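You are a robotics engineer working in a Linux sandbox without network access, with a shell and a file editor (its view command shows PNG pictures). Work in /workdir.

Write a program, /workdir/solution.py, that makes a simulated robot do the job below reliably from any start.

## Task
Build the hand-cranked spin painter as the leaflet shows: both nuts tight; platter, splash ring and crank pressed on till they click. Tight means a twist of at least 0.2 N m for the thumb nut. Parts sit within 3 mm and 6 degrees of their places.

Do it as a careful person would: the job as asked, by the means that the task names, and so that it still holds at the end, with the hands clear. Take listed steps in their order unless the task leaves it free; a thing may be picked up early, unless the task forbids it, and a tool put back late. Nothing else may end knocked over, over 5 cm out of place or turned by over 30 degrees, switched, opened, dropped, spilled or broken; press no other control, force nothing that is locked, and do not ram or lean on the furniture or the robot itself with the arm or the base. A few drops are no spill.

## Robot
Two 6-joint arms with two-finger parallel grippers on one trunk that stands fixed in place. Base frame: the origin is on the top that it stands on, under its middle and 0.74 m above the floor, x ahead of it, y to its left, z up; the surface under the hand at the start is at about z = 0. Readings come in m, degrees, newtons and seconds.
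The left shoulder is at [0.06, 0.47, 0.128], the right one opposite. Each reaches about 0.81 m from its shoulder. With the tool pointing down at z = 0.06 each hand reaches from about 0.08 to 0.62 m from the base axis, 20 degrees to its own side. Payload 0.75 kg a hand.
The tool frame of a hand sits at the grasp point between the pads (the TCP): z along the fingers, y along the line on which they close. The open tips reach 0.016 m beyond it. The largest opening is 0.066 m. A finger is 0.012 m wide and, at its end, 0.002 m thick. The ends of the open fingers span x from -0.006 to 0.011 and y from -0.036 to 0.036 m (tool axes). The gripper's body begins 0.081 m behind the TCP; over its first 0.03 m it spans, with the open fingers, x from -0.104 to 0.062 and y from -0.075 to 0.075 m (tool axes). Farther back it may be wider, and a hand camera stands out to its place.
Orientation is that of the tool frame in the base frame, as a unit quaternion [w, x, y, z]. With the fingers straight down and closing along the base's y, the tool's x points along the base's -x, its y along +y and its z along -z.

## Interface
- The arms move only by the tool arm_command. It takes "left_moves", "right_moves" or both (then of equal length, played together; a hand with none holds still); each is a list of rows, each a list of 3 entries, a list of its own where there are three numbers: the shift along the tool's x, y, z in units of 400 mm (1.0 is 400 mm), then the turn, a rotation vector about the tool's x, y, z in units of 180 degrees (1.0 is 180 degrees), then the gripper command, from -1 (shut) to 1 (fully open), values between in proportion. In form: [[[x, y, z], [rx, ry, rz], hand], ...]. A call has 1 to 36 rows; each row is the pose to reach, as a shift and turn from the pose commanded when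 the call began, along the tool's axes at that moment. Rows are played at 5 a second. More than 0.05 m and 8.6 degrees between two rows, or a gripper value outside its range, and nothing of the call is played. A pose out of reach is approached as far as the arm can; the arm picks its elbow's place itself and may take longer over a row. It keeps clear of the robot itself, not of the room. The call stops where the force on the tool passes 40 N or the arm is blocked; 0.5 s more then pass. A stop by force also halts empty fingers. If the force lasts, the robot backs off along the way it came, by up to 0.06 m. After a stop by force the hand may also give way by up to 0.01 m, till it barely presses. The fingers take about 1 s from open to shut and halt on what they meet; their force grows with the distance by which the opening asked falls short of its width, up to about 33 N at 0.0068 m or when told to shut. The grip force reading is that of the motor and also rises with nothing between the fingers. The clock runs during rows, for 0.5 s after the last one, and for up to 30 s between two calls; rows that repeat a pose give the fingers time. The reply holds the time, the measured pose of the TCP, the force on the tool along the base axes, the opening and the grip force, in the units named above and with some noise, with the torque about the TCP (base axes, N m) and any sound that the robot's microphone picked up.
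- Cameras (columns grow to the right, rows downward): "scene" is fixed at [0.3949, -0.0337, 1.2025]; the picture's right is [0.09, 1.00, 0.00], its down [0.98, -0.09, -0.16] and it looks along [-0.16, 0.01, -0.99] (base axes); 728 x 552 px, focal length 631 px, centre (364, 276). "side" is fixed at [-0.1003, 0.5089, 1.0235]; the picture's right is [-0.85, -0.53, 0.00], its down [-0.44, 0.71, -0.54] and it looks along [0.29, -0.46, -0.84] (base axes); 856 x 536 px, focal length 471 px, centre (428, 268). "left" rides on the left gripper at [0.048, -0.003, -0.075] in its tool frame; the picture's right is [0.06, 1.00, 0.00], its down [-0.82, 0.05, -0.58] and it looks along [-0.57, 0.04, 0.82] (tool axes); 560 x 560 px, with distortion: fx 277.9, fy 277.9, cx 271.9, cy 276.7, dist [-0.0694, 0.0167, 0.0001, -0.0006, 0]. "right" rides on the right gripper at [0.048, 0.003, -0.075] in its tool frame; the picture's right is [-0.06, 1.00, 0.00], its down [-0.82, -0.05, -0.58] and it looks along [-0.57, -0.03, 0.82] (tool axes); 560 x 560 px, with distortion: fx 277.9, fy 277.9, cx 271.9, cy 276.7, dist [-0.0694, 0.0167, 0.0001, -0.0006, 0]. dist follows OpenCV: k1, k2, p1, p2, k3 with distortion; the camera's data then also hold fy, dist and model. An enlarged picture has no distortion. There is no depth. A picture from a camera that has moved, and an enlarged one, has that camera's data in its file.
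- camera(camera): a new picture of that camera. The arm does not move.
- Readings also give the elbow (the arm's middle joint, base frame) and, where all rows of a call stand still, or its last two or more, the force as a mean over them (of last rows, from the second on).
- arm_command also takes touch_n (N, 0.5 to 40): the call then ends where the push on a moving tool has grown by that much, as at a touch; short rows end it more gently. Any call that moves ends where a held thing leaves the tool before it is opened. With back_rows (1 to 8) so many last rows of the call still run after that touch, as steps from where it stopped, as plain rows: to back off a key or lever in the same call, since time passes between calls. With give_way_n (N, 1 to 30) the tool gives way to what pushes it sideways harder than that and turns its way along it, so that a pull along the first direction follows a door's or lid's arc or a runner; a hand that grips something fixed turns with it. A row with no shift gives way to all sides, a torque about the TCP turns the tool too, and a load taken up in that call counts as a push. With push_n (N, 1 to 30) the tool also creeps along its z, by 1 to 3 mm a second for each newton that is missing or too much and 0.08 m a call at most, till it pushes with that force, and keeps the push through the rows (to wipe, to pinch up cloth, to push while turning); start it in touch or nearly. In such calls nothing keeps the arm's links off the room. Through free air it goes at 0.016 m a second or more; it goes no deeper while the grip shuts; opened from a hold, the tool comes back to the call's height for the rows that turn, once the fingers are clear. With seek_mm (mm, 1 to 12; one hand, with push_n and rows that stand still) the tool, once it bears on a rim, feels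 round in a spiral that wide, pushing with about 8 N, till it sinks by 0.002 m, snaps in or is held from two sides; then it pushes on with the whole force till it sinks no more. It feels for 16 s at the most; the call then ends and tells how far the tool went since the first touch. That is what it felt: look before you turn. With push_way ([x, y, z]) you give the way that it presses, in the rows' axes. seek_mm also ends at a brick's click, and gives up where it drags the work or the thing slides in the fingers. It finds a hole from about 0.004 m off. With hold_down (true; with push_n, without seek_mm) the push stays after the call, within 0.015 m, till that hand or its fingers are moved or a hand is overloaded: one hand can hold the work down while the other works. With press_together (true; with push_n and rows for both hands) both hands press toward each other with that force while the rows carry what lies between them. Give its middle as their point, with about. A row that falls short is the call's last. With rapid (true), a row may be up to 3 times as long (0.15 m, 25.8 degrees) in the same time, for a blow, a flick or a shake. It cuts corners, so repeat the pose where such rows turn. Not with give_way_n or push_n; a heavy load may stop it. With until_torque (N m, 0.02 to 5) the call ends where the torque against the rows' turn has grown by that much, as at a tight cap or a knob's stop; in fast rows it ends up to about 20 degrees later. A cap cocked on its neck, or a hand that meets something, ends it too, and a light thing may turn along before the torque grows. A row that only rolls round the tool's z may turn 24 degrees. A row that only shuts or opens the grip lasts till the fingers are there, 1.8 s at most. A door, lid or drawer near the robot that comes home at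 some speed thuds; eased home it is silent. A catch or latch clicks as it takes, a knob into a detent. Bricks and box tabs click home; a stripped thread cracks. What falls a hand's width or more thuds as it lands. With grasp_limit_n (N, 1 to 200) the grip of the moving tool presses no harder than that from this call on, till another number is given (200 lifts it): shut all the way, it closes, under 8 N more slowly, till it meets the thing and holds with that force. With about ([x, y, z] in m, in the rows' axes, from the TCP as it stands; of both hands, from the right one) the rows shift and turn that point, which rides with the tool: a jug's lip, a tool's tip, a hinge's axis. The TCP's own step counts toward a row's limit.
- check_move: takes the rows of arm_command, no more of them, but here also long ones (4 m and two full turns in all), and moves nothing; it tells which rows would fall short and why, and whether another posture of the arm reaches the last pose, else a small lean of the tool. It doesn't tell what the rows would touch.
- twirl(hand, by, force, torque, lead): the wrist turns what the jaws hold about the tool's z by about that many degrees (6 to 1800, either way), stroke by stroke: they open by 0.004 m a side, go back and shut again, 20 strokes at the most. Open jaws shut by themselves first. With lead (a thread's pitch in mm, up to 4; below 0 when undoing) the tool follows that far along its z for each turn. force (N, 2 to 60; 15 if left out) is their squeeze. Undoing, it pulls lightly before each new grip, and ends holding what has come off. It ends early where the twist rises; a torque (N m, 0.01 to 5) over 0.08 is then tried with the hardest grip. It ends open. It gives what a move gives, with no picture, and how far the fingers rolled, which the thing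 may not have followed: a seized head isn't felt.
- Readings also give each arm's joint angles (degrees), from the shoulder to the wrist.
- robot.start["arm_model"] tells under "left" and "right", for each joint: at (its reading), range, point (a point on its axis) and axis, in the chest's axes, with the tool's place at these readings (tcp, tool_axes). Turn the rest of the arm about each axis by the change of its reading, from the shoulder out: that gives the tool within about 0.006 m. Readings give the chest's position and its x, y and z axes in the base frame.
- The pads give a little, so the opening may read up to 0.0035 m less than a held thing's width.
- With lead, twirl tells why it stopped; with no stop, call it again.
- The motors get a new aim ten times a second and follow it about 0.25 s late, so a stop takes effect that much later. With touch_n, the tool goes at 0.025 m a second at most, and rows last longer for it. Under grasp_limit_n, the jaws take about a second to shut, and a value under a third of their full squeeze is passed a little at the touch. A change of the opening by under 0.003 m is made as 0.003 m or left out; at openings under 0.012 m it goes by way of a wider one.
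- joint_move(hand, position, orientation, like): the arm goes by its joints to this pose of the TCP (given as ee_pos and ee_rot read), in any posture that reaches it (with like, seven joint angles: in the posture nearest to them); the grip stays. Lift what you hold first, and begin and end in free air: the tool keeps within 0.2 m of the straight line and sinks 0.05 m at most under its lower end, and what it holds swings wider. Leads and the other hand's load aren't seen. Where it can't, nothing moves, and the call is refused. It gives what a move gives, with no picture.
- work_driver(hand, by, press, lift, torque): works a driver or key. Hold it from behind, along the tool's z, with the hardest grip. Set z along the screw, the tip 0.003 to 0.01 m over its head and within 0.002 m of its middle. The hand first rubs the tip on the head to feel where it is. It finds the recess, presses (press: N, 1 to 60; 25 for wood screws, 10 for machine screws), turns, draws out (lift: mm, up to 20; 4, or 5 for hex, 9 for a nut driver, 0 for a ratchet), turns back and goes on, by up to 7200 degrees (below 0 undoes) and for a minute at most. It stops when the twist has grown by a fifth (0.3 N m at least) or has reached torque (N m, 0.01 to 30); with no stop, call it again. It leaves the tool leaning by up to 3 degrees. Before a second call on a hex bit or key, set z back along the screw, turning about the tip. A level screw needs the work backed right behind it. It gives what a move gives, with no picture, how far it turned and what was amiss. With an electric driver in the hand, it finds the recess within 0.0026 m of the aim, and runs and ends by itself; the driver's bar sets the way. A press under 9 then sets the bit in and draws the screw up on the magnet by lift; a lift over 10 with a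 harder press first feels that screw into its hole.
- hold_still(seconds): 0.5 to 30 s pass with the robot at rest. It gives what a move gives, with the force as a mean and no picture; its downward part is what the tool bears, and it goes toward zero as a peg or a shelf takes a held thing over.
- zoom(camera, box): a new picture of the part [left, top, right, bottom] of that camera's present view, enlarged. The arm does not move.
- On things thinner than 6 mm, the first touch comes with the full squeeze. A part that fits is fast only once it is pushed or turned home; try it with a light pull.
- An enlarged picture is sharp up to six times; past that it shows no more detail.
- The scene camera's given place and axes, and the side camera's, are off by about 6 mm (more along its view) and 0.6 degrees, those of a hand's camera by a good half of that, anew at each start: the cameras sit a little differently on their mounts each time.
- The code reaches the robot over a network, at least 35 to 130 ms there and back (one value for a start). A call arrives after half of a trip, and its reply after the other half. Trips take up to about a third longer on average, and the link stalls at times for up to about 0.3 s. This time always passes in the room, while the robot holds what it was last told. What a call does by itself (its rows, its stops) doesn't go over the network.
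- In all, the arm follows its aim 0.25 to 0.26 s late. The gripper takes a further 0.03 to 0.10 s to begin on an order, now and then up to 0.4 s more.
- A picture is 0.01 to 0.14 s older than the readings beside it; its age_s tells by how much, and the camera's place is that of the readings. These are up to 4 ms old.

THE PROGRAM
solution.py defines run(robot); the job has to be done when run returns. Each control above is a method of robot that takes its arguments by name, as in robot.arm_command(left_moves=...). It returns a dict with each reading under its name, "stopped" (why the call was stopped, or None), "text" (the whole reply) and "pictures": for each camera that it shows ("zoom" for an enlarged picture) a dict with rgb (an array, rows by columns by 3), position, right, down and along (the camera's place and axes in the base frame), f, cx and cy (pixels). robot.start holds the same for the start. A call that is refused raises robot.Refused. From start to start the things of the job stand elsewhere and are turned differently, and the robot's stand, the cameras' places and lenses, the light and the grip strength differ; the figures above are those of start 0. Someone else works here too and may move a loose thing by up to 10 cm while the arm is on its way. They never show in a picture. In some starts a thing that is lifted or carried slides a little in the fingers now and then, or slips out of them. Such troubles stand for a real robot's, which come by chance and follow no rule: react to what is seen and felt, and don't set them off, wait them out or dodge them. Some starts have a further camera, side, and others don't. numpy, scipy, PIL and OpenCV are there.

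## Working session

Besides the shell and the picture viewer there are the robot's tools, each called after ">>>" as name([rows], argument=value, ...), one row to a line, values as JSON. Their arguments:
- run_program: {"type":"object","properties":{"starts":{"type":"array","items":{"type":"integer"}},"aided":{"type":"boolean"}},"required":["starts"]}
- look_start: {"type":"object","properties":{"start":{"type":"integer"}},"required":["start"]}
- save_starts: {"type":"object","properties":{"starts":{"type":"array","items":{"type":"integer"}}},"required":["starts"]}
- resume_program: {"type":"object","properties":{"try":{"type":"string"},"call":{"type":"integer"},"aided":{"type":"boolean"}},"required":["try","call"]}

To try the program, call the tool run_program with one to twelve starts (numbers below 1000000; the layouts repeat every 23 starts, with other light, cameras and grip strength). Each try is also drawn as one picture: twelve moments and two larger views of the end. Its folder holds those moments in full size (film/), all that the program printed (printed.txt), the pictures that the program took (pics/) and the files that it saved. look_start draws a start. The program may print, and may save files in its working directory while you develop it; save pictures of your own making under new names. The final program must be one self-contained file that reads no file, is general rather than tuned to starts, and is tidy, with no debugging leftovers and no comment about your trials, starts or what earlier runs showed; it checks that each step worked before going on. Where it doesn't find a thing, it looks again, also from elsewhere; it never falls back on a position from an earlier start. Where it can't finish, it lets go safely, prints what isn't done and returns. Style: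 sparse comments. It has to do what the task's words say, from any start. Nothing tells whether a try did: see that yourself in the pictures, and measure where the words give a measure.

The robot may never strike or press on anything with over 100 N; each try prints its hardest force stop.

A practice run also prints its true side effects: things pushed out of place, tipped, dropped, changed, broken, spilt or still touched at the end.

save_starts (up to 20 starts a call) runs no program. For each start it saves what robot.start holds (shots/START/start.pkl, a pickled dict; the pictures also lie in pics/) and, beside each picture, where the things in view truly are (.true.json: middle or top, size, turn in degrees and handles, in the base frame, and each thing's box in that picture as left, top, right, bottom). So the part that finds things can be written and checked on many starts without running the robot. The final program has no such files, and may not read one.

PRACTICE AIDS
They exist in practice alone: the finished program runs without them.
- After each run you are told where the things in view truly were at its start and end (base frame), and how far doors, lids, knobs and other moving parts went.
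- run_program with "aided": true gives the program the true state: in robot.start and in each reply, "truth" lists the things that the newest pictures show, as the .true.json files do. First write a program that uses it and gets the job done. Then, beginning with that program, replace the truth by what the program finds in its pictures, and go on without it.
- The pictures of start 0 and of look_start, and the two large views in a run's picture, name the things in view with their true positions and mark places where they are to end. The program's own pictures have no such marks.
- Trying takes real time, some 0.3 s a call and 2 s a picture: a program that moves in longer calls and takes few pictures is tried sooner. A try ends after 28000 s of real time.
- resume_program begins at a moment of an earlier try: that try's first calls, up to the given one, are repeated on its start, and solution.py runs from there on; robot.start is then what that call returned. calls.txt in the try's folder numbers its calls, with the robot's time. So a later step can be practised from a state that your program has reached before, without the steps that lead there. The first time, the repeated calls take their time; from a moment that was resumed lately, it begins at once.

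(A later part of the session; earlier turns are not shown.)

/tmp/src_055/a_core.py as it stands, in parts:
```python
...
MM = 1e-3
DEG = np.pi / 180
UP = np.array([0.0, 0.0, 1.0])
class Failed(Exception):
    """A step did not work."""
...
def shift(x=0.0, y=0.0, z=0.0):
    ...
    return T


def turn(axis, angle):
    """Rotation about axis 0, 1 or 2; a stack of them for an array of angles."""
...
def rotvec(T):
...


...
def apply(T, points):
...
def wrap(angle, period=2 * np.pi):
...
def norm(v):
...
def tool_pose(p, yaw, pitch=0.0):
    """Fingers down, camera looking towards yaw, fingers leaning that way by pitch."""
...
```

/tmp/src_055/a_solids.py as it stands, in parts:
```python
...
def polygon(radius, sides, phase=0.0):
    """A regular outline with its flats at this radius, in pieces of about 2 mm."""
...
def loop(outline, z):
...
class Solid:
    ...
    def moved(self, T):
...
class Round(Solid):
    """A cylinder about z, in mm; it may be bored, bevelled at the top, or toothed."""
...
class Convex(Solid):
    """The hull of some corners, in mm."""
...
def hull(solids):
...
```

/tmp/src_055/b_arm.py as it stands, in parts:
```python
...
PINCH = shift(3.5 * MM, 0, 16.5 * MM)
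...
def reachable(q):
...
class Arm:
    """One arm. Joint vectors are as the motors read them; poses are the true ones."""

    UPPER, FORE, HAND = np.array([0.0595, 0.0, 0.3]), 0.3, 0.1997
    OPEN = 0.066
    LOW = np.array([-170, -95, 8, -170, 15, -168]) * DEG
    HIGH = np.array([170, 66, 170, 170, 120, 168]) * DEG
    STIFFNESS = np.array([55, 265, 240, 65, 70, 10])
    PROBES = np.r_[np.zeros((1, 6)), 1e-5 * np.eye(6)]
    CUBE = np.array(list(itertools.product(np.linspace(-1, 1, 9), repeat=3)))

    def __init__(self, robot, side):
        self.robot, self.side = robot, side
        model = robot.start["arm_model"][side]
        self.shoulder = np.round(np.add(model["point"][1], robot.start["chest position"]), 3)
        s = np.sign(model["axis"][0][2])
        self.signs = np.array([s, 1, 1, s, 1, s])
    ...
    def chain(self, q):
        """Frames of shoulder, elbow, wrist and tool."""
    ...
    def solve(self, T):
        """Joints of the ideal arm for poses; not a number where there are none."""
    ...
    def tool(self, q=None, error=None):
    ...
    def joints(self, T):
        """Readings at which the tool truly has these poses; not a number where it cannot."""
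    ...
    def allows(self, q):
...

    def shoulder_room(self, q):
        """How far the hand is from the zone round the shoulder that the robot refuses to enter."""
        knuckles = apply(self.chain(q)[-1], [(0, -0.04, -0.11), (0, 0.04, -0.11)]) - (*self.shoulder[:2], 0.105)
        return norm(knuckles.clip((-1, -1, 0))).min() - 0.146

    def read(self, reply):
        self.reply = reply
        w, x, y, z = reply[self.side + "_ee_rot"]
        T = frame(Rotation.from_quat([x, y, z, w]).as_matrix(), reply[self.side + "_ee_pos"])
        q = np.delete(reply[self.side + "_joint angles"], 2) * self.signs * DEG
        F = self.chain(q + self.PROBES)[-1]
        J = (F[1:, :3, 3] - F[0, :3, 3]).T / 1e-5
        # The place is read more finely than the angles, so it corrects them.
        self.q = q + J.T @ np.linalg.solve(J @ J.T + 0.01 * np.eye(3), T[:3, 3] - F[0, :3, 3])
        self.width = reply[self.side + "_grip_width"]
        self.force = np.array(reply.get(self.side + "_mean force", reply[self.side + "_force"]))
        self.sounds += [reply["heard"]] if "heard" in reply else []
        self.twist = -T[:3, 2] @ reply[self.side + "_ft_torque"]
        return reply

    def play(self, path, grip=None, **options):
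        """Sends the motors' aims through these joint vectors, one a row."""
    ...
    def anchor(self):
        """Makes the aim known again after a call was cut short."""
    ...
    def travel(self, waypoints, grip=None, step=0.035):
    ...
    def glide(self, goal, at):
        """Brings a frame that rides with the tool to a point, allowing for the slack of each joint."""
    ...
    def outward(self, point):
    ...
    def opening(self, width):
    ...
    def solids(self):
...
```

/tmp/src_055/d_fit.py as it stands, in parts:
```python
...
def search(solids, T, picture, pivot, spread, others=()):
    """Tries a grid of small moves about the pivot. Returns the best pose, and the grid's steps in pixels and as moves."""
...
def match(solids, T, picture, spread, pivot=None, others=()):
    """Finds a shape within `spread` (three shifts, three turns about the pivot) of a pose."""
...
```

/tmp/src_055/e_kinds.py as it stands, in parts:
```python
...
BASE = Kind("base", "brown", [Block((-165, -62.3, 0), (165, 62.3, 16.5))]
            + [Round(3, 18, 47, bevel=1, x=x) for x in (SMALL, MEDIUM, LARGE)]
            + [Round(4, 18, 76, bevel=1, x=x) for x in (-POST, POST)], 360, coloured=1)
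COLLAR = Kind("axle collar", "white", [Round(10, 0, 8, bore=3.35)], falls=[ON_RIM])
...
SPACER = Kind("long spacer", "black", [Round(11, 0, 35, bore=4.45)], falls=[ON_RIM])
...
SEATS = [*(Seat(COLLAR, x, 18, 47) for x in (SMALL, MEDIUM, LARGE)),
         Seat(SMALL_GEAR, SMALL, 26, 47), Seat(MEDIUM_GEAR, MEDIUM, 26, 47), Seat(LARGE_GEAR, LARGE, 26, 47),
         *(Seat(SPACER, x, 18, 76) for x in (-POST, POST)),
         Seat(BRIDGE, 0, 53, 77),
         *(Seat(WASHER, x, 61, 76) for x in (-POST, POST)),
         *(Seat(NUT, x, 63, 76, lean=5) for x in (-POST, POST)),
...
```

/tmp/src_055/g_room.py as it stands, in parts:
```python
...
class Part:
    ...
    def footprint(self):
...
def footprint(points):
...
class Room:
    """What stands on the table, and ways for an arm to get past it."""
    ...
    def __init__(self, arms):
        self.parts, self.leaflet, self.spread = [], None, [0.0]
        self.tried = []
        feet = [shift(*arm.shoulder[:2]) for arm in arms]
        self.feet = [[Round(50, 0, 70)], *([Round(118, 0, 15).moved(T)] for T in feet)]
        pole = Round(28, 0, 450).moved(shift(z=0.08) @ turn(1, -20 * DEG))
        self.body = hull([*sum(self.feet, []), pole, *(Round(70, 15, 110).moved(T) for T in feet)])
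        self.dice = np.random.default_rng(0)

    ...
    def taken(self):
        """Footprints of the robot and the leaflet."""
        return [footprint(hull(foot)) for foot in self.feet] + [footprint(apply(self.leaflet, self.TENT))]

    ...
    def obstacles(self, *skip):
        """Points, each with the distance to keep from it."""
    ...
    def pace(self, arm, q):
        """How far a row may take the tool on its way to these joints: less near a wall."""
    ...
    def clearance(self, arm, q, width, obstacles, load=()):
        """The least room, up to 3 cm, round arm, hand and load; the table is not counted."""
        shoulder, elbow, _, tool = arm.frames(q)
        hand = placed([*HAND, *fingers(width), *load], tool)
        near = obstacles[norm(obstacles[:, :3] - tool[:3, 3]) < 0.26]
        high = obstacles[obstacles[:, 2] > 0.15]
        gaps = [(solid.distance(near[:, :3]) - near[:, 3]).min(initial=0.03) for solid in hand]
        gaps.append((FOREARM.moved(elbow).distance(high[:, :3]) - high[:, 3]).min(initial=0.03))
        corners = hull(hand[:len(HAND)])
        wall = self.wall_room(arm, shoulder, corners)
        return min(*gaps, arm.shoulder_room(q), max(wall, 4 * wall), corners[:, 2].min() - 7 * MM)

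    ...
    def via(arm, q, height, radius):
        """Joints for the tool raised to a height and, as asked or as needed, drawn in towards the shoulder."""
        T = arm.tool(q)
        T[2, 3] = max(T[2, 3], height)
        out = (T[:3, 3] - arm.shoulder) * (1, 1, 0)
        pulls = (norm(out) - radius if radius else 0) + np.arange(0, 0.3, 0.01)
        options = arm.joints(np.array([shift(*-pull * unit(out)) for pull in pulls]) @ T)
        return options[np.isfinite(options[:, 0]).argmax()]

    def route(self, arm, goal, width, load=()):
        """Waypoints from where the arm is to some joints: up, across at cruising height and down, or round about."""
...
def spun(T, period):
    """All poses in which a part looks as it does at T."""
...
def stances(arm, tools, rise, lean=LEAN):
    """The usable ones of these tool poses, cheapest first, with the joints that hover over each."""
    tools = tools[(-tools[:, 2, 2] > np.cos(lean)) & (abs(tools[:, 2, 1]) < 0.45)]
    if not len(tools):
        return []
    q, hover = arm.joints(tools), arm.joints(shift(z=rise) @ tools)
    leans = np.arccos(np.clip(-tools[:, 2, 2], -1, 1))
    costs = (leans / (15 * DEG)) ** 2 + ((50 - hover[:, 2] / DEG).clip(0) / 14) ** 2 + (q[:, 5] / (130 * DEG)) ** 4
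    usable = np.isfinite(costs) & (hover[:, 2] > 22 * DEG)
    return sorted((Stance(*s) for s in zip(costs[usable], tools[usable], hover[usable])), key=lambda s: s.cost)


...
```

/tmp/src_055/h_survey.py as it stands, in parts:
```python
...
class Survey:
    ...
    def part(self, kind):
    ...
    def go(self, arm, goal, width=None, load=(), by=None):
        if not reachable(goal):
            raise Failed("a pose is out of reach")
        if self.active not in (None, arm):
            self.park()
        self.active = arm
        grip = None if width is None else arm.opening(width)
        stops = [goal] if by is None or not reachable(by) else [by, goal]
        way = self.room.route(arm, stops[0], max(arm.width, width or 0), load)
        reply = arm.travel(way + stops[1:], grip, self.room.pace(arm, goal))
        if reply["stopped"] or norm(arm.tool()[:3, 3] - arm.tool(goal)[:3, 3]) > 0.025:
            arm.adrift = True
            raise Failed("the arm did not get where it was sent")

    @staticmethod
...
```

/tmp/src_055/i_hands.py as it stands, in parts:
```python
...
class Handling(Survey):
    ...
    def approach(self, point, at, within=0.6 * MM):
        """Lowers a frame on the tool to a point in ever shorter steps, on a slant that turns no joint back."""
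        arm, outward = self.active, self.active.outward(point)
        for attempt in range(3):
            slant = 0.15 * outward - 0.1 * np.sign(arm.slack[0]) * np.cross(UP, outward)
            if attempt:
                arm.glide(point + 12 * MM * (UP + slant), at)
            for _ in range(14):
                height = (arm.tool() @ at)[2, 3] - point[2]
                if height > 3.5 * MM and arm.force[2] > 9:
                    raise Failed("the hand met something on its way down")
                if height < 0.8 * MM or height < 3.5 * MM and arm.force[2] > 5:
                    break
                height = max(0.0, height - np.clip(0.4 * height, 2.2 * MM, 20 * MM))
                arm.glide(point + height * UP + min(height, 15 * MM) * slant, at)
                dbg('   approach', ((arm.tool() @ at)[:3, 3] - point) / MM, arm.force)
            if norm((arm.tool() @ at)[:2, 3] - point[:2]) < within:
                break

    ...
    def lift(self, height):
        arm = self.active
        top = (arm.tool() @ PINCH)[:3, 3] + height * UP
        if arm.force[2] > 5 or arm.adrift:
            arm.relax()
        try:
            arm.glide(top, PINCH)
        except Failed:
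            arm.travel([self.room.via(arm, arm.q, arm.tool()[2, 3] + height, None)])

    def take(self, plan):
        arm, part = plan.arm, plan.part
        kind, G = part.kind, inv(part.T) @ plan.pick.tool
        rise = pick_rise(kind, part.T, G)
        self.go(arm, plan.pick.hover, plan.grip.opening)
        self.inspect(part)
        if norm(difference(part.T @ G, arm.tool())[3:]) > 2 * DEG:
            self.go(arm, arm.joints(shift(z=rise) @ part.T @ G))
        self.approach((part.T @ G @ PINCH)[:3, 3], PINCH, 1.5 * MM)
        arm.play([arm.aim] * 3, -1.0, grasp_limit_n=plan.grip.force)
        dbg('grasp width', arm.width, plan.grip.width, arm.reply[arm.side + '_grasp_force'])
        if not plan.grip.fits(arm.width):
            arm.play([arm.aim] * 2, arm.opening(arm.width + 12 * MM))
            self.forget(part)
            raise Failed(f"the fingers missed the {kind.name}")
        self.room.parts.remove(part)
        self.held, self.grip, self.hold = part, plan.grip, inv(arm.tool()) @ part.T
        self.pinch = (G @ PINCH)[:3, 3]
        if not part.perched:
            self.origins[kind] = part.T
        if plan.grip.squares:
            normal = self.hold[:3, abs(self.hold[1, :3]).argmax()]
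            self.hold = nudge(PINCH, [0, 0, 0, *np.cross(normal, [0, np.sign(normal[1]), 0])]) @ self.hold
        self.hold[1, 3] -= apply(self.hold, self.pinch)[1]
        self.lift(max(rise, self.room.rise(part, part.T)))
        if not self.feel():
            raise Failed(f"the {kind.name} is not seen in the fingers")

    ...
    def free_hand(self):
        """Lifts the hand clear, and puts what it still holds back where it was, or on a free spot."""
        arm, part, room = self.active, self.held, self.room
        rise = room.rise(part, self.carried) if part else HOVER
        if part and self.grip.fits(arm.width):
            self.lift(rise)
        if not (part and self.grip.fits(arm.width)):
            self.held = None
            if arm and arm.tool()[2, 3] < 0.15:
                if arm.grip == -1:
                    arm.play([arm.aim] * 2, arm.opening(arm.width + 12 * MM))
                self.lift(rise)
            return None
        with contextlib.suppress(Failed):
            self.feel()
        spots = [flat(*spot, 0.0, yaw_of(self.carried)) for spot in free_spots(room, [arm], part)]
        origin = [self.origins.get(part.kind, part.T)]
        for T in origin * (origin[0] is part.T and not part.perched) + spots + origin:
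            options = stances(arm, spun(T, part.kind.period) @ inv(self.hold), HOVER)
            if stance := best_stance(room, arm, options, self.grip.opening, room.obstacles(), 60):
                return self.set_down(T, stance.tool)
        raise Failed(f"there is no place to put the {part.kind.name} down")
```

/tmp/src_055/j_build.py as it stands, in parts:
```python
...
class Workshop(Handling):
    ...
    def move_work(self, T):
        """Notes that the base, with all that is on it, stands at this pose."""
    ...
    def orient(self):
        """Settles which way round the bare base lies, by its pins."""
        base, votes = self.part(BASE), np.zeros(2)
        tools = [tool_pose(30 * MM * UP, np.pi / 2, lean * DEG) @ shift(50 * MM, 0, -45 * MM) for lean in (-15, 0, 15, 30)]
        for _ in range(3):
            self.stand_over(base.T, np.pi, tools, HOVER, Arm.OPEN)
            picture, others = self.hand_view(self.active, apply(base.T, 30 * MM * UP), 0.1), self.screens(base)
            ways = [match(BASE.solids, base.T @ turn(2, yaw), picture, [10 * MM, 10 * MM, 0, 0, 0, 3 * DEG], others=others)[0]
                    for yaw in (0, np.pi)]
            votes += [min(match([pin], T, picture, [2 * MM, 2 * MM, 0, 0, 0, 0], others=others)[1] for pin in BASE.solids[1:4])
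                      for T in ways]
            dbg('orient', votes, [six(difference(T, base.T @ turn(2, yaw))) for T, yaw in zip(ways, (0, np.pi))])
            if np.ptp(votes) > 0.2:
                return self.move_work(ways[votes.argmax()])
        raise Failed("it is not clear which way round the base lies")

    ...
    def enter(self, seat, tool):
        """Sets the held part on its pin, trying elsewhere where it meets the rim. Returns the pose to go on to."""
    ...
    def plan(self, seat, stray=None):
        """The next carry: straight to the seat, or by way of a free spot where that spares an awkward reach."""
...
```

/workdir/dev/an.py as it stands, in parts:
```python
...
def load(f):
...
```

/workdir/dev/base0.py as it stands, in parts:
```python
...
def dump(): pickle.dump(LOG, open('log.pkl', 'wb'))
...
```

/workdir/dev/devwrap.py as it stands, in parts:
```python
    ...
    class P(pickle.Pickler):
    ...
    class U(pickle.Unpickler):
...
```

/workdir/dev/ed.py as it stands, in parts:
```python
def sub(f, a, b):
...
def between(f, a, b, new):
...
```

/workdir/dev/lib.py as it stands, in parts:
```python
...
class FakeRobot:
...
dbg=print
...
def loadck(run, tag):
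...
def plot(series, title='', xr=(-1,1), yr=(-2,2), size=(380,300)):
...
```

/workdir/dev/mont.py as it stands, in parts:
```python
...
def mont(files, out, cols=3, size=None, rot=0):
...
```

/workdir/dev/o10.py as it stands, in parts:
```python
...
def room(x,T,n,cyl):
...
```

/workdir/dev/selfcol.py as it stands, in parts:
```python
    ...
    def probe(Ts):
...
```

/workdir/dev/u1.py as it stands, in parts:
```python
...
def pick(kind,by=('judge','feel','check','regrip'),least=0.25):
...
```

```bash
cd /workdir/dev; export PYTHONPATH=.:$PYTHONPATH; cat >> o10.py <<'EOF'
n,cyl=2,1
x0=np.r_[0.105,0.05,[0,0.04,-0.11,0.146, 0,0.03,0,0.11]]
r=least_squares(lambda x:room(x,T,n,cyl).min(0),x0,loss='soft_l1',f_scale=0.002); E=room(r.x,T,n,cyl); e=E.min(0)/MM; k=E.argmin(0)
q=arm.solve(T); P=np.array([apply(t,r.x[2+4*(j//2):5+4*(j//2)]*(1,1-2*(j%2),1))-S for t,j in zip(T,k)]); b=np.arctan2(P[:,1],P[:,0])/DEG
cl=[k<2,k>=2]
ims=[plot([(v[c],e[c]) for c in cl],name,xr,(-20,20),(500,300)) for name,v,xr in (('bearing',b,(-135,135)),('b-q1',b-q[:,0]/DEG,(-60,60)),('z',P[:,2]/MM,(-20,200)),('q6',q[:,5]/DEG,(-180,180)),('lean',np.arccos(-T[:,2,2])/DEG,(0,60)),('q2',q[:,1]/DEG,(-40,20)))]
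mont(ims,'/workdir/v/f.png',3)
EOF
python o10.py >/dev/null
```

```text
(no output)
```

View /workdir/v/f.png

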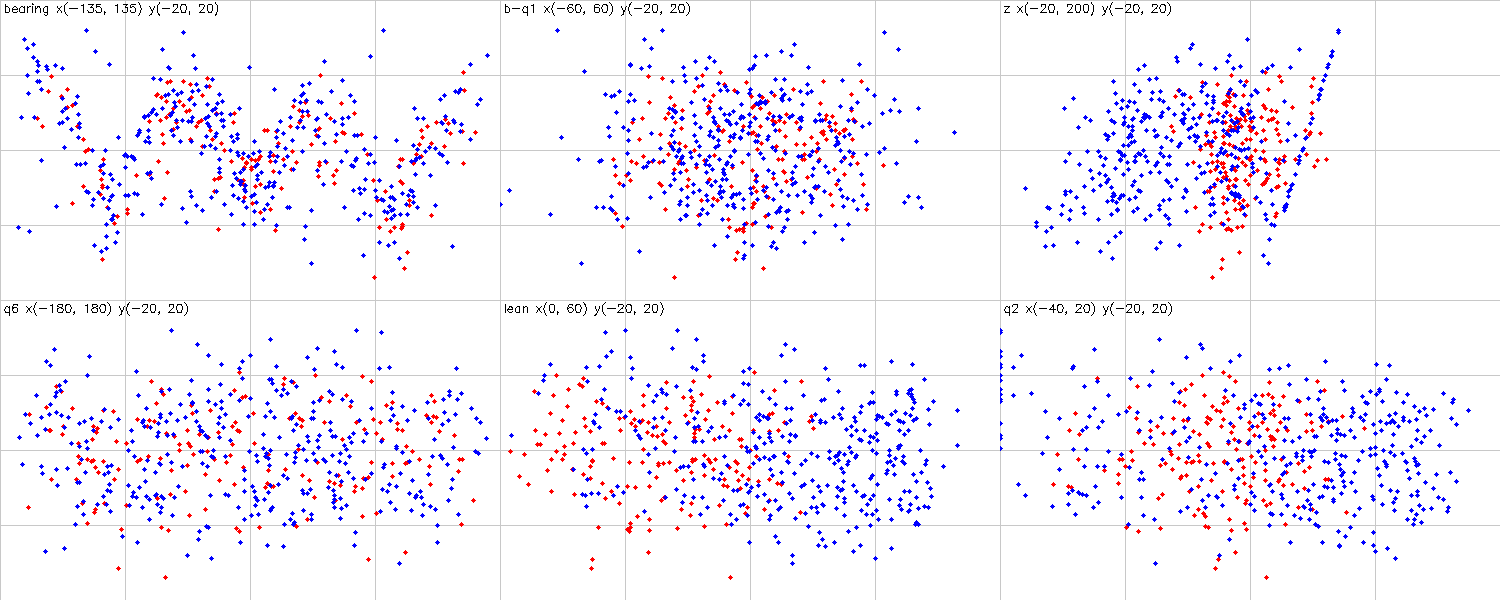

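```bash
cd /workdir/dev; export PYTHONPATH=.:$PYTHONPATH; cat > o12.py <<'EOF'
from lib import *
import re
from scipy.optimize import least_squares
rb=FakeRobot('/workdir/runs/055_start18'); arm=Arm(rb,'right'); left=Arm(rb,'left')
data=pickle.load(open('zone.pkl','rb')); T=shift(-arm.shoulder[0],-arm.shoulder[1])@np.array([d[0] for d in data])
old=[]
for Ts,t in pickle.load(open('/workdir/runs/044_start7/probe.pkl','rb'))[:50]:
    m=re.search(r'\(row (\d+): ([^;]*); short by ([0-9.]+) m',t)
    if m and 'body' in m.group(2) and int(m.group(1))>2:
        k=int(m.group(1))-1; U=Ts[k].copy(); U[:3,3]=(Ts[k][:3,3]+Ts[k-1][:3,3])/2; old.append(shift(-left.shoulder[0],-left.shoulder[1])@U)
print(len(old)); T=np.r_[T,old]
real=[]
for run in ('055_start18','055_start39'):
    for name,kw,r in FakeRobot('/workdir/runs/'+run).log:
        if "robot's body" in r['text']: arm.read(r); real.append(shift(-arm.shoulder[0],-arm.shoulder[1])@arm.chain(arm.q)[-1])
real=np.array(real)
def sym(a): return np.r_[a,a*(1,-1,1,1)]
def room(x,T,nb):
    x=x.reshape(-1,4); B,H=sym(x[:nb]),sym(x[nb:])
    P=np.einsum('nij,kj->nki',T[:,:3,:3],H[:,:3])+T[:,None,:3,3]
    return (norm(P[:,:,None]-B[:,:3])-H[:,3,None]-B[:,3]).reshape(len(T),-1)
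rng=np.random.default_rng(0)
B0=np.array([[.035,.03,.06,.06],[-.03,.04,.06,.06],[0.02,0.01,.11,.05],[0.04,0.03,0.02,0.04]]); H0=np.array([[0,.04,-.0,.02],[0,.04,-.055,.04],[0,.04,-.11,.05],[-0.05,0.0,-0.11,0.05]])
for nb,nh in ((2,2),(2,3),(3,3),(3,4)):
    best=None
    for k in range(6):
        x0=(np.r_[B0[:nb],H0[:nh]]+rng.normal(size=(nb+nh,4))*0.008*(k>0)).ravel()
        r=least_squares(lambda x:np.r_[room(x,T,nb).min(1),0.02*(x-x0)],x0,loss='soft_l1',f_scale=0.002,max_nfev=60)
        if best is None or r.cost<best.cost: best=r
    E=room(best.x,T,nb); e=E.min(1); print(nb,nh,np.percentile(e,[0,5,25,50,75,95,100])/MM); print((best.x.reshape(-1,4)/MM).round().tolist())
    print('   real',(room(best.x,real,nb).min(1)/MM).round())
    pickle.dump(best.x,open('zone_%d%d.pkl'%(nb,nh),'wb'))
EOF
time python o12.py
```

```text
31
2 2 [-26.    -8.72  -2.6    0.1    2.45   5.94  24.05]
[[39.0, 27.0, 55.0, 61.0], [-21.0, 53.0, 62.0, 53.0], [2.0, 34.0, 2.0, 18.0], [-0.0, 39.0, -49.0, 37.0]]
   real [ 8.  7.  7.  7.  8.  7. -5. -5. -4. -9. -3. -9. -8. -3. -5. -8. -9. -8.]
2 3 [-26.04  -9.02  -2.55   0.09   2.35   5.81   9.  ]
[[39.0, 27.0, 55.0, 59.0], [-21.0, 53.0, 62.0, 51.0], [3.0, 34.0, 2.0, 19.0], [-1.0, 39.0, -42.0, 36.0], [57.0, 75.0, -124.0, 45.0]]
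   real [ 8.  7.  7.  7.  8.  7. -6. -5. -4. -9. -3. -9. -8. -3. -6. -8. -9. -8.]
3 3 [-25.3   -6.72  -2.25   0.01   2.25   5.89  27.53]
[[40.0, 28.0, 56.0, 41.0], [-21.0, 53.0, 62.0, 33.0], [1.0, 0.0, 55.0, 59.0], [2.0, 35.0, 1.0, 37.0], [-15.0, 47.0, -39.0, 38.0], [20.0, 52.0, -42.0, 34.0]]
   real [ 9.  8.  8.  8.  9.  8. -5. -5. -3. -8. -3. -9. -8. -3. -5. -8. -9. -8.]
3 4 [-24.98  -8.23  -2.5    0.14   2.33   5.88   9.14]
[[40.0, -28.0, 55.0, 60.0], [-22.0, 56.0, 63.0, 50.0], [1.0, 1.0, 72.0, 63.0], [2.0, 35.0, 1.0, 18.0], [-0.0, 40.0, -41.0, 33.0], [58.0, 76.0, -123.0, 42.0], [-53.0, 8.0, -100.0, 42.0]]
   real [ 9.  8.  8.  8.  9.  8. -6. -5. -3. -9. -3. -9. -8. -3. -6. -8. -9. -8.]
real	0m19.546s
user	0m38.189s
sys	0m0.052s
```

```bash
cd /workdir/dev; export PYTHONPATH=.:$PYTHONPATH; cat > selfcol2.py <<'EOF'

def run(robot):
    arm = Arm(robot, 'right'); out = []; t0 = time.time(); rng = np.random.default_rng(2)
    for width, count in ((0.032, 600), (0.02, 150), (0.05, 150), (0.066, 200)):
        arm.anchor(); arm.play([arm.aim] * 6, arm.opening(width)); T0 = arm.chain(arm.aim)[-1]; n = 0
        while n < count:
            b = rng.uniform(-115, 115) * DEG; z = rng.uniform(0.01, 0.13); yaw = rng.choice([0, 0, 0, 180, rng.uniform(0, 360)]) + rng.normal() * 15
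            R = turn(2, b) @ turn(1, rng.uniform(0, 55) * DEG) @ turn(0, rng.normal() * 12 * DEG) @ tool_pose((0, 0, 0), yaw * DEG)
            at = lambda r, z: shift(*(arm.shoulder[:2] + r * np.array([np.cos(b), np.sin(b)])), z) @ R
            mid = tool_pose((*(arm.shoulder[:2] + 0.33 * np.array([np.cos(b / 2), np.sin(b / 2)])), 0.2), b / 2)
            far = tool_pose((*(arm.shoulder[:2] + 0.33 * np.array([np.cos(b), np.sin(b)])), 0.2), b + 0.5 * wrap(yaw * DEG, 2 * np.pi))
            Ts = np.array([mid, far, at(0.28, 0.15)] + [at(r, z) for r in 0.183 + rng.uniform(0, 0.003) - 0.003 * np.arange(33)])
            if not arm.allows(arm.solve(Ts[2:30])).all(): continue
            rows = [[(D[:3, 3] / 0.4).tolist(), (rotvec(D) / np.pi).tolist(), arm.grip] for D in inv(T0) @ Ts]
            try: t = robot.check_move(right_moves=rows)['text']
            except robot.Refused as e: t = 'REFUSED ' + str(e)
            out.append((Ts, t, arm.width)); n += 1
    pickle.dump(out, open('probe.pkl', 'wb')); print(len(out), time.time() - t0)
EOF
M=selfcol2 python mk.py
```

```text
(no output)
```

>>> run_program(starts=[18], aided=true)

```text
start 18: the program ran to its end; ended at 68 s after 1105 calls; force stops 0; side effects: none; picture: runs/057_start18/film.png
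truly, at the start (base frame, m): spinner base middle [0.289, -0.196, 0.038], turned -91.0 degrees; axle collar middle [0.268, -0.494, 0.004], turned 105.0 degrees; axle collar middle [0.127, -0.57, 0.004], turned 55.0 degrees; axle collar middle [0.265, -0.431, 0.004], turned 79.0 degrees; large gear middle [0.384, -0.462, 0.026], turned -65.0 degrees; medium gear middle [0.54, -0.462, 0.013], turned -44.0 degrees; small gear middle [0.374, -0.597, 0.03], turned -172.0 degrees; bridge plate middle [0.399, -0.081, 0.02], turned -90.0 degrees; long spacer middle [0.188, -0.236, 0.018], turned -116.0 degrees; washer middle [0.479, -0.282, 0.014], turned -93.0 degrees; long spacer middle [0.524, -0.577, 0.018], turned 149.0 degrees; washer middle [0.477, -0.334, 0.014], turned -93.0 degrees; splash tub middle [0.228, 0.227, 0.028], turned -134.0 degrees; small blank canvas middle [0.361, 0.314, 0.009], turned -94.0 degrees; thumb nut middle [0.48, -0.054, 0.007], turned -39.0 degrees; thumb nut middle [0.137, -0.214, 0.007], turned 173.0 degrees
truly, at the end (base frame, m): spinner base middle [0.289, -0.196, 0.038], turned -91.0 degrees; axle collar middle [0.268, -0.494, 0.004], turned 105.0 degrees; axle collar middle [0.127, -0.57, 0.004], turned 55.0 degrees; axle collar middle [0.265, -0.431, 0.004], turned 79.0 degrees; large gear middle [0.384, -0.462, 0.026], turned -65.0 degrees; medium gear middle [0.54, -0.462, 0.013], turned -44.0 degrees; small gear middle [0.374, -0.597, 0.03], turned -172.0 degrees; bridge plate middle [0.399, -0.081, 0.02], turned -90.0 degrees; long spacer middle [0.188, -0.236, 0.018], turned -116.0 degrees; washer middle [0.479, -0.282, 0.014], turned -93.0 degrees; long spacer middle [0.524, -0.577, 0.018], turned 149.0 degrees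; washer middle [0.477, -0.334, 0.014], turned -93.0 degrees; splash tub middle [0.228, 0.227, 0.028], turned -134.0 degrees; small blank canvas middle [0.361, 0.314, 0.009], turned -94.0 degrees; thumb nut middle [0.48, -0.054, 0.007], turned -39.0 degrees; thumb nut middle [0.137, -0.214, 0.007], turned 173.0 degrees
1100 192.22893691062927
```

```bash
cd /workdir/dev; export PYTHONPATH=.:$PYTHONPATH; cat > o12.py <<'EOF'
from lib import *
import re
from scipy.optimize import least_squares
rb=FakeRobot('/workdir/runs/055_start18'); arm=Arm(rb,'right'); left=Arm(rb,'left')
B,F=[],[]
for run,a,n in (('044_start7',left,50),('056_start18',arm,9999),('057_start18',arm,9999)):
    for Ts,t,*w in pickle.load(open('/workdir/runs/%s/probe.pkl'%run,'rb'))[:n]:
        w=w[0] if w else 0.066; Ts=shift(-a.shoulder[0],-a.shoulder[1])@Ts
        m=re.search(r'\(row (\d+): ([^;]*); short by ([0-9.]+) m',t)
        if m and 'body' in m.group(2) and int(m.group(1))>4:
            k=int(m.group(1))-1; U=Ts[k].copy(); U[:3,3]=(Ts[k][:3,3]+Ts[k-1][:3,3])/2; B.append((U,w))
        elif 'every row' in t: F.append((Ts[-1],w))
T,W=map(np.array,zip(*B)); TF,WF=map(np.array,zip(*F)); print(len(T),len(TF))
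real=[]
for run in ('055_start18','055_start39'):
    for name,kw,r in FakeRobot('/workdir/runs/'+run).log:
        if "robot's body" in r['text']: arm.read(r); real.append((shift(-arm.shoulder[0],-arm.shoulder[1])@arm.chain(arm.q)[-1],arm.width))
TR,WR=map(np.array,zip(*real)); print(WR/MM)
pickle.dump((T,W,TF,WF,TR,WR),open('zone_all.pkl','wb'))
def room(x,T,W,nb,moving):
    x=x.reshape(-1,4); Bd=np.r_[x[:nb],x[:nb]*(1,-1,1,1)]; H=x[nb:]
    C=H[None,:,:3]+(W[:,None]/2*np.array(moving))[:,:,None]*np.array([0,1,0]); C=np.concatenate([C,C*(1,-1,1)],1); R=np.r_[H[:,3],H[:,3]]
    P=np.einsum('nij,nkj->nki',T[:,:3,:3],C)+T[:,None,:3,3]
    return (norm(P[:,:,None]-Bd[:,:3])-R[:,None]-Bd[:,3]).reshape(len(T),-1)
rng=np.random.default_rng(0)
B0=np.array([[.039,.027,.055,.06],[-.021,.053,.062,.053],[0.0,0.0,.075,.06]]); H0=np.array([[0,.002,-.0,.018],[0,.006,-.045,.035],[0,.04,-.11,.04],[0.0,0.0,-0.08,0.04]])
if __name__=='__main__':
  for nb,moving in ((2,[1,1]),(2,[1,1,0]),(2,[0,0,0]),(3,[1,1,0,1])):
    best=None; nh=len(moving)
    for k in range(4):
        x0=(np.r_[B0[:nb],H0[:nh]]+rng.normal(size=(nb+nh,4))*0.008*(k>0)).ravel()
        r=least_squares(lambda x:np.r_[room(x,T,W,nb,moving).min(1),room(x,TF,WF,nb,moving).min(1).clip(max=0),0.02*(x-x0)],x0,loss='soft_l1',f_scale=0.002,max_nfev=50)
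        if best is None or r.cost<best.cost: best=r
    e=room(best.x,T,W,nb,moving).min(1); print(nb,moving,np.percentile(e,[0,1,5,25,50,75,95,99,100])/MM); print((best.x.reshape(-1,4)/MM).round().tolist())
    print('   by width',[(round(w/MM),round(np.median(e[abs(W-w)<0.004])/MM,1)) for w in (.02,.032,.05,.066)],'real',(room(best.x,TR,WR,nb,moving).min(1)/MM).round())
EOF
time python o12.py
```

```text
1414 279
[65.9 65.9 65.9 65.9 65.9 65.9 33.6 33.6 33.6 33.6 33.6 33.6 33.6 33.6 33.6 33.6 33.6 33.6]
2 [1, 1] [-23.19 -12.22  -6.79  -1.94   0.34   3.     7.31  10.9   34.4 ]
[[45.0, 32.0, 51.0, 54.0], [-20.0, 57.0, 57.0, 48.0], [4.0, 1.0, 10.0, 15.0], [-1.0, 9.0, -42.0, 34.0]]
   by width [(20, np.float64(0.5)), (32, np.float64(0.9)), (50, np.float64(0.4)), (66, np.float64(-0.1))] real [10.  9.  9.  9. 10.  9.  6.  6.  7.  7.  7.  7.  8.  7.  6.  6.  7. 11.]
2 [1, 1, 0] [-22.88 -11.83  -6.67  -2.     0.45   2.9    7.09   9.38  16.64]
[[46.0, 32.0, 51.0, 68.0], [-20.0, 58.0, 58.0, 61.0], [4.0, 1.0, 11.0, 1.0], [-1.0, 8.0, -35.0, 17.0], [4.0, 32.0, -149.0, 83.0]]
   by width [(20, np.float64(0.8)), (32, np.float64(0.9)), (50, np.float64(0.5)), (66, np.float64(-0.1))] real [10.  9.  9.  9. 10.  9.  7.  7.  7.  7.  7.  7.  9.  7.  7.  6.  7. 11.]
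2 [0, 0, 0] [-28.42 -15.71  -8.84  -2.38   0.39   3.42   7.93  11.49  29.46]
[[47.0, 32.0, 51.0, 56.0], [-20.0, 56.0, 56.0, 53.0], [3.0, 29.0, 8.0, 14.0], [-1.0, 38.0, -52.0, 36.0], [0.0, 40.0, -110.0, 40.0]]
   by width [(20, np.float64(-1.6)), (32, np.float64(0.6)), (50, np.float64(-0.0)), (66, np.float64(0.5))] real [11. 10. 11. 11. 11. 10. -3. -3. -0. -5.  1. -5. -4.  0. -3. -2. -4. -2.]
3 [1, 1, 0, 1] [-21.96 -11.41  -6.82  -2.02   0.36   2.97   7.21   9.24  14.11]
[[47.0, 33.0, 50.0, 54.0], [-20.0, 59.0, 58.0, 47.0], [1.0, -2.0, 59.0, 69.0], [4.0, 2.0, 11.0, 14.0], [-1.0, 8.0, -38.0, 32.0], [1.0, 38.0, -108.0, 28.0], [58.0, -4.0, -113.0, 37.0]]
   by width [(20, np.float64(0.7)), (32, np.float64(0.9)), (50, np.float64(0.5)), (66, np.float64(-0.1))] real [11. 10. 10. 10. 10. 10.  7.  7.  7.  7.  8.  7.  8.  8.  7.  7.  7. 11.]
real	0m32.256s
user	0m55.269s
sys	0m0.229s
```

```bash
cd /workdir/dev; export PYTHONPATH=.:$PYTHONPATH; cat > o13.py <<'EOF'
from lib import *
from scipy.optimize import least_squares
T,W,TF,WF,TR,WR=pickle.load(open('zone_all.pkl','rb'))
def room(x,T,W,nb=2,moving=(1,1,0)):
    x=x.reshape(-1,4); Bd=np.r_[x[:nb],x[:nb]*(1,-1,1,1)]; H=x[nb:]
    C=H[None,:,:3]+(W[:,None]/2*np.array(moving))[:,:,None]*np.array([0,1,0]); C=np.concatenate([C,C*(1,-1,1)],1); R=np.r_[H[:,3],H[:,3]]
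    P=np.einsum('nij,nkj->nki',T[:,:3,:3],C)+T[:,None,:3,3]
    return (norm(P[:,:,None]-Bd[:,:3])-R[:,None]-Bd[:,3]).reshape(len(T),-1)
x0=np.array([[45,32,51,54],[-20,57,57,48],[4,1,10,20],[-1,9,-42,39],[0,38,-110,48.]]).ravel()*MM
def res(x):
    e=room(x,T,W).min(1); return np.r_[np.where(e>0,5*e,e),0.05*(x-x0)]
r=least_squares(res,x0); x=(r.x/MM).round()*MM; print((x.reshape(-1,4)/MM).tolist())
E=room(x,T,W); e=E.min(1); print(np.percentile(e,[0,1,5,25,50,75,95,99,100])/MM, np.bincount(E.argmin(1)//4%3))
print((room(x,TR,WR).min(1)/MM).round())
lean=np.arccos(-T[:,2,2])/DEG; s=(lean>25)&(T[:,2,3]<0.06)&(W<0.04); print(s.sum(),np.percentile(e[s],[0,5,25,50,75,95,100])/MM)
b=np.arctan2(T[:,1,3],T[:,0,3])/DEG
mont([plot([(b[~s],e[~s]/MM),(b[s],e[s]/MM)],'b',(-135,135),(-25,15),(600,350)),plot([(T[~s,2,3]/MM,e[~s]/MM),(T[s,2,3]/MM,e[s]/MM)],'z',(0,160),(-25,15),(600,350))],'/workdir/v/f.png',2)
EOF
python o13.py; grep -n "^def shift" -A4 ../src/a_core.py; grep -n "^def frame" -A5 ../src/a_core.py;  grep -n "^def norm" -A3 ../src/a_core.py; grep -n "^def apply" -A3 ../src/a_core.py; sed -n 36,116p ../src/a_solids.py
```

```text
[[41.0, 28.0, 57.0, 61.0], [-19.0, 49.0, 60.0, 58.0], [3.0, 1.0, 7.0, 19.0], [-0.0, 6.0, -82.0, 57.0], [0.0, 38.0, -110.0, 48.0]]
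[-34.02 -21.74 -13.57  -6.69  -3.89  -1.65   1.34   3.14  14.66] [1092  322]
[ 2.  0.  1.  1.  1.  1. -1. -1. -1. -1. -1. -1. -0. -1. -1. -3. -1.  1.]
176 [-14.27  -7.33  -4.49  -2.91  -1.39   0.87   5.03]
34:def shift(x=0.0, y=0.0, z=0.0):
35-    T = np.eye(4)
36-    T[:3, 3] = x, y, z
37-    return T
38-
51:def frame(R, p):
52-    T = np.eye(4)
53-    T[:3, :3], T[:3, 3] = R, p
54-    return T
55-
56-
90:def norm(v):
91-    return np.linalg.norm(v, axis=-1)
92-
93-
70:def apply(T, points):
71-    return np.asarray(points) @ T[:3, :3].T + T[:3, 3]
72-
73-
class Solid:
    """A piece of a shape: its edges, what it hides and how far points are from it."""

    SKIN = 0.2 * MM
    at = np.eye(4)

    def moved(self, T):
        other = copy.copy(self)
        other.at = T @ self.at
        return other

    def edges(self, eye):
        return apply(self.at, self.own_edges(apply(inv(self.at), eye)))

    def own_edges(self, eye):
        return self.lines

    def showing(self, *loops):
        """The same solid, with only these outlines (mm), each at its height, for edges."""
        self.lines = np.concatenate([loop(outline, z) for outline, z in loops]) * MM
        return self

    def hides(self, points, eye):
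        back = inv(self.at)
        start = apply(back, points)
        return self.crosses(start, apply(back, eye) - start)

    def distance(self, points):
        return self.gap(apply(inv(self.at), points))

    def surface(self):
        """Points all over it, up to 2 mm apart."""
        axes = [np.linspace(a, b, 2 + int((b - a) / (2 * MM))) for a, b in zip(self.hull.min(0), self.hull.max(0))]
        grid = np.stack(np.meshgrid(*axes), -1).reshape(-1, 3)
        return apply(self.at, grid[abs(self.gap(grid) + 0.7 * MM) < 0.8 * MM])


class Round(Solid):
    """A cylinder about z, in mm; it may be bored, bevelled at the top, or toothed."""

    def __init__(self, radius, low, high, bore=0.0, bevel=0.0, x=0.0, count=0):
        self.at, self.toothed = shift(x * MM), count > 0
        self.radius, self.low, self.high, self.bore, self.bevel = np.array([radius, low, high, bore, bevel]) * MM
        if count:
            lines = [teeth(count, radius) + (0, 0, high)]
        else:
            lines = [loop(circle(radius), z) for z in (low, high - bevel)]
        if bevel:
            lines.append(loop(circle(radius - bevel), high))
        if bore:
            lines += [loop(circle(bore), z) for z in (low, high)]
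        self.lines = np.concatenate(lines) * MM
        self.core = np.concatenate([loop(circle(bore + (radius - bore) * k, 12), low + (high - low) * h)[:, 0]
                                    for k, h in ((0.4, 0.9), (0.65, 0.5))]) * MM
        self.hull = np.concatenate([loop(circle(radius), z)[::2, 0] for z in
                                    np.linspace(low, high, 2 + int((high - low) / 12))]) * MM

    def own_edges(self, eye):
        away = norm(eye[:2])
        if self.toothed or self.high - self.low < 5 * MM or away < 1.5 * self.radius:
            return self.lines
        n = 1 + int((self.high - self.low) / (1.5 * MM))
        sides = [self.radius * np.array([np.cos(a), np.sin(a)])
                 for a in np.arctan2(eye[1], eye[0]) + np.array([-1, 1]) * np.arccos(self.radius / away)]
        return np.concatenate([self.lines] + [line([*p, self.low], [*p, self.high - self.bevel], n) for p in sides])

    def crosses(self, start, way):
        ends = np.array([[self.low + self.SKIN], [self.high - self.bevel - self.SKIN]])
        t = np.sort(np.clip((ends - start[:, 2]) / (way[:, 2] + 1e-12), 0, 1), 0)
        p, d = start[:, :2], way[:, :2]
        nearest = np.clip(-(p * d).sum(1) / ((d * d).sum(1) + 1e-12), t[0], t[1])
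        r = norm(p + d * np.stack([nearest, t[0], t[1]])[..., None])
        outer = self.radius - (5.5 * MM if self.toothed else self.SKIN)
        return (t[1] > t[0]) & (r[0] < outer) & (r[1:].max(0) > self.bore + self.SKIN)

    def gap(self, points):
        r, z = norm(points[..., :2]), points[..., 2]
        across = np.maximum(r - self.radius, self.bore - r) if self.bore else r - self.radius
        along = np.maximum(self.low - z, z - self.high)
        return np.hypot(across.clip(0), along.clip(0)) + np.maximum(across, along).clip(max=0)
```

View /workdir/v/f.png

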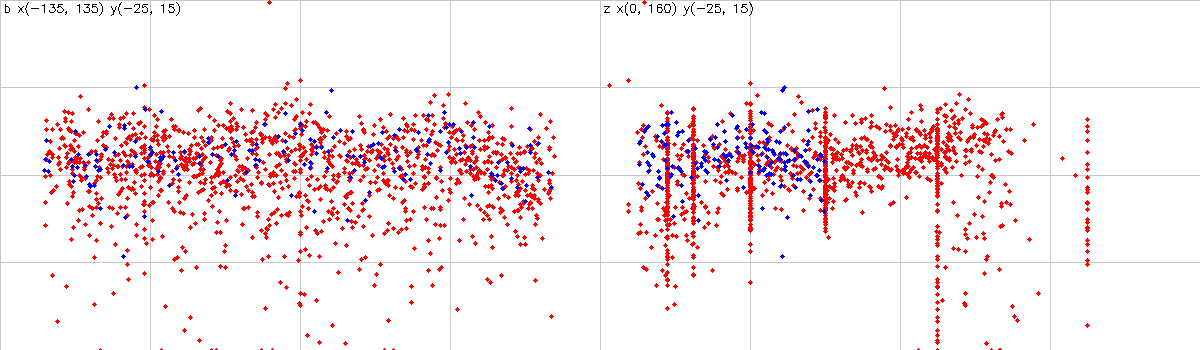

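```bash
cd /workdir/dev; export PYTHONPATH=.:$PYTHONPATH; cat > /tmp/p.py <<'EOF'
from ed import *
between('b_arm.py', '    def shoulder_room(self, q):', '    def read(self, reply):', '''    def foot_room(self, q, width):
        """How far the fingers are from the zone round the arm's foot that the robot refuses to enter."""
        balls = np.array([(3, 1, 7, 19), (0, 6, -82, 57)]) * MM + (0, width / 2, 0, 0)
        balls = np.r_[balls, balls * (1, -1, 1, 1)]
        middles = apply(self.chain(q)[-1], balls[:, :3]) - self.shoulder * (1, 1, 0)
        return (norm(middles[:, None] - self.ZONE[:, :3]) - balls[:, 3:] - self.ZONE[:, 3]).min()

    def way_up(self, tool):
        """How the hand leaves a pose, per unit of height: straight up, or along its fingers when beside the arm's foot."""
        near = np.clip((0.18 - norm((tool @ PINCH)[:2, 3] - self.shoulder[:2])) / 0.03, 0, 1)
        return UP + near * (tool[:3, 2] / tool[2, 2] - UP) if near else UP

    def raised(self, tool, height):
        return shift(*height * self.way_up(tool)) @ tool

''')
sub('b_arm.py', '''    PROBES = ''', '''    ZONE = np.array([(41, 28, 57, 61), (41, -28, 57, 61), (-19, 49, 60, 58), (-19, -49, 60, 58)]) * MM  # Balls: middle, radius.
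    PROBES = ''')
sub('g_room.py', "arm.shoulder_room(q)", "arm.foot_room(q, width)")
sub('g_room.py', "arm.joints(shift(z=rise) @ tools)", "arm.joints(np.array([arm.raised(tool, rise) for tool in tools]))")
sub('g_room.py', '''        self.feet = [[Round(50, 0, 70)], *([Round(118, 0, 15).moved(T)] for T in feet)]
        pole = Round(28, 0, 450).moved(shift(z=0.08) @ turn(1, -20 * DEG))
        self.body = hull([*sum(self.feet, []), pole, *(Round(70, 15, 110).moved(T) for T in feet)])
''', '''        plate = Convex(np.concatenate([loop(polygon(100, 8, 22.5), z)[::2, 0] for z in (0, 8)]))
        self.feet = [Round(50, 0, 70), *map(plate.moved, feet)]
        pole = Round(28, 0, 450).moved(shift(z=0.08) @ turn(1, -20 * DEG))
        self.body = hull([*self.feet, pole, *map(Round(66, 8, 90).moved, feet)])
''')
sub('g_room.py', "[footprint(hull(foot)) for foot in self.feet]", "[footprint(hull([foot])) for foot in self.feet]")
sub('g_room.py', '''        """Joints for the tool raised to a height and, as asked or as needed, drawn in towards the shoulder."""''',
 '''        """Joints for the tool raised to a height and, as asked or as needed, moved to another distance from the shoulder."""''')
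sub('g_room.py', "(norm(out) - radius if radius else 0) + np.arange", "norm(out) - (radius or max(norm(out), 0.19)) + np.arange")
sub('h_survey.py', '''        grip = None if width is None else arm.opening(width)
        stops = [goal] if by is None or not reachable(by) else [by, goal]
        way = self.room.route(arm, stops[0], max(arm.width, width or 0), load)
        reply = arm.travel(way + stops[1:], grip, self.room.pace(arm, goal))
        if reply["stopped"] or norm(arm.tool()[:3, 3] - arm.tool(goal)[:3, 3]) > 0.025:
            arm.adrift = True
            raise Failed("the arm did not get where it was sent")
''', '''        grip, widest = width and arm.opening(width), max(arm.width, width or 0)
        cramped = width and min(arm.foot_room(q, widest) for q in (arm.q, goal)) < 10 * MM
        if cramped:
            arm.travel([arm.q], arm.opening(widest := min(arm.width, width)))
        stops = [goal] if by is None or not reachable(by) else [by, goal]
        way = self.room.route(arm, stops[0], widest, load)
        reply = arm.travel(way + stops[1:], None if cramped else grip, self.room.pace(arm, goal))
        if reply["stopped"] or norm(arm.tool()[:3, 3] - arm.tool(goal)[:3, 3]) > 0.025:
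            arm.adrift = True
            raise Failed("the arm did not get where it was sent")
        if cramped:
            arm.play([arm.aim], grip)
''')
sub('i_hands.py', '''        arm, outward = self.active, self.active.outward(point)
        for attempt''', '''        arm, outward = self.active, self.active.outward(point)
        up = arm.way_up(shift(*point - (arm.tool() @ at)[:3, 3]) @ arm.tool())
        for attempt''')
sub('i_hands.py', "arm.glide(point + 12 * MM * (UP + slant), at)", "arm.glide(point + 12 * MM * (up + slant), at)")
sub('i_hands.py', "arm.glide(point + height * UP + min(", "arm.glide(point + height * up + min(")
sub('i_hands.py', "top = (arm.tool() @ PINCH)[:3, 3] + height * UP", "top = (arm.raised(arm.tool(), height) @ PINCH)[:3, 3]")
sub('i_hands.py', "arm.joints(shift(z=rise) @ part.T @ G))", "arm.joints(arm.raised(part.T @ G, rise)))")
sub('i_hands.py', '''        if not part.perched:
            self.origins[kind] = part.T
''', '''        if not part.perched and arm.way_up(plan.pick.tool) is UP:
            self.origins[kind] = part.T
''')
sub('i_hands.py', '''        origin = [self.origins.get(part.kind, part.T)]
        for T in origin * (origin[0] is part.T and not part.perched) + spots + origin:
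''', '''        origin = self.origins.get(part.kind)
        for T in [origin] * (origin is part.T) + spots + [part.T if origin is None else origin]:
''')
sub('j_build.py', '''"""Settles which way round the bare base lies, by its pins."""''', '''"""Settles which way round the bare base lies, by its middle pin."""''')
between('j_build.py', '''            ways = [match(BASE.solids, base.T @ turn(2, yaw)''', '''        raise Failed("it is not clear which''', '''            ways = [match(BASE.solids, T, picture, [10 * MM, 10 * MM, 0, 0, 0, 3 * DEG], others=others)
                    for T in spun(base.T, np.pi)]
            votes += [min(score, match(BASE.solids[2:3], T, picture, [2 * MM, 2 * MM, 0, 0, 0, 0], others=others)[1])
                      for T, score in ways]
            dbg('orient', votes)
            if np.ptp(votes) > 0.25:
                return self.move_work(ways[votes.argmax()][0])
''')
EOF
python /tmp/p.py; python names.py
cat > o14.py <<'EOF'
from lib import *
def fresh(run,ck):
    ws=loadck(run,ck); r=Room(ws.arms.values()); ws.room.feet,ws.room.body=r.feet,r.body; ws.room.tried=[]; return ws
if __name__=='__main__':
  for run,ck,kind in (('055_start18',2,COLLAR),('055_start39',7,SPACER)):
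    ws=fresh(run,ck); seat=SEATS[ck]; ws.search=lambda *a:None; arm=ws.arms['right']
    for k in range(3):
        t=time.time(); p=ws.plan(seat); q=arm.joints(p.pick.tool)
        print('   foot %.1f %.1f  clear %.1f %.1f  %.1fs'%(arm.foot_room(q,p.grip.opening)/MM,arm.foot_room(p.pick.hover,p.grip.opening)/MM,ws.room.clearance(arm,q,p.grip.opening,ws.room.obstacles(p.part))/MM,ws.room.clearance(arm,p.pick.hover,p.grip.opening,ws.room.obstacles(p.part))/MM,time.time()-t))
        arm.q=p.place.hover; way=ws.room.route(arm,p.pick.hover,p.grip.opening); path=arm.rows(way,arm.q,0.01)
        print('   there',len(way),'%.1f'%(min(arm.foot_room(x,p.grip.opening) for x in path)/MM),[tuple(((arm.tool(x)[:3,3]-arm.shoulder*(1,1,0))/MM).round().astype(int).tolist()) for x in way])
EOF
python o14.py
```

```text
undefined set()
attrs set()
unused {'loads', 'persistent_load', 'persistent_id', 'checkpoint', 'save', 'prepare', 'Recorder', 'persist', 'Workshop', 'withdraw', 'run'}
plan axle collar [126.5 -569.8 0.0 | 0.0 tilt 0.0] direct right 10.6 6.6 4.0 [-51.  -3. 146.  -3.  66.   2.] [ 43.  22. 103.   0.  84.   4.]
   foot 7.8 12.6  clear 1.9 12.6  3.1s
   there 3 12.6 [(244, 222, 102), (110, -155, 102), (83, -116, 43)]
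plan axle collar [126.5 -569.8 0.0 | 0.0 tilt 0.0] direct right 12.6 8.6 4.0 [-51.  -3. 146.  -3.  66.   2.] [ 50.  21. 106. -11.  81. -14.]
   foot 7.8 12.6  clear 1.9 12.6  3.7s
   there 3 12.6 [(230, 216, 102), (110, -155, 102), (83, -116, 43)]
plan axle collar [126.5 -569.8 0.0 | 0.0 tilt 0.0] direct right 16.5 9.4 7.1 [-50.   6. 140.  -3.  73.   2.] [ 29.  25. 103.  20.  87.  29.]
   foot 9.3 18.9  clear 2.5 18.9  4.4s
   there 3 18.9 [(249, 216, 100), (112, -154, 100), (88, -122, 40)]
plan long spacer [100.5 -583.7 0.0 | 0.0 tilt 0.0] direct right 4.6 2.8 1.8 [-72. -15. 149.   2.  67.  -0.] [ 17.  -2. 131. -14.  68. -39.]
   foot 5.0 14.9  clear 5.0 14.9  1.0s
   there 2 14.9 [(235, 27, 213), (46, -133, 71)]
plan long spacer [100.5 -583.7 0.0 | 0.0 tilt 0.0] direct right 6.6 4.8 1.8 [-72. -15. 149.   2.  67.  -0.] [-12.  -6. 136.  21.  63.  47.]
   foot 5.0 14.9  clear 5.0 14.9  2.2s
   there 2 14.9 [(233, 13, 263), (46, -133, 71)]
plan long spacer [100.5 -583.7 0.0 | 0.0 tilt 0.0] direct right 12.6 10.8 1.8 [-72. -15. 149.   2.  67.  -0.] [ 22.  -8. 138. -21.  61. -60.]
   foot 5.0 14.9  clear 5.0 14.9  4.1s
   there 2 14.9 [(231, 28, 213), (46, -133, 71)]
```

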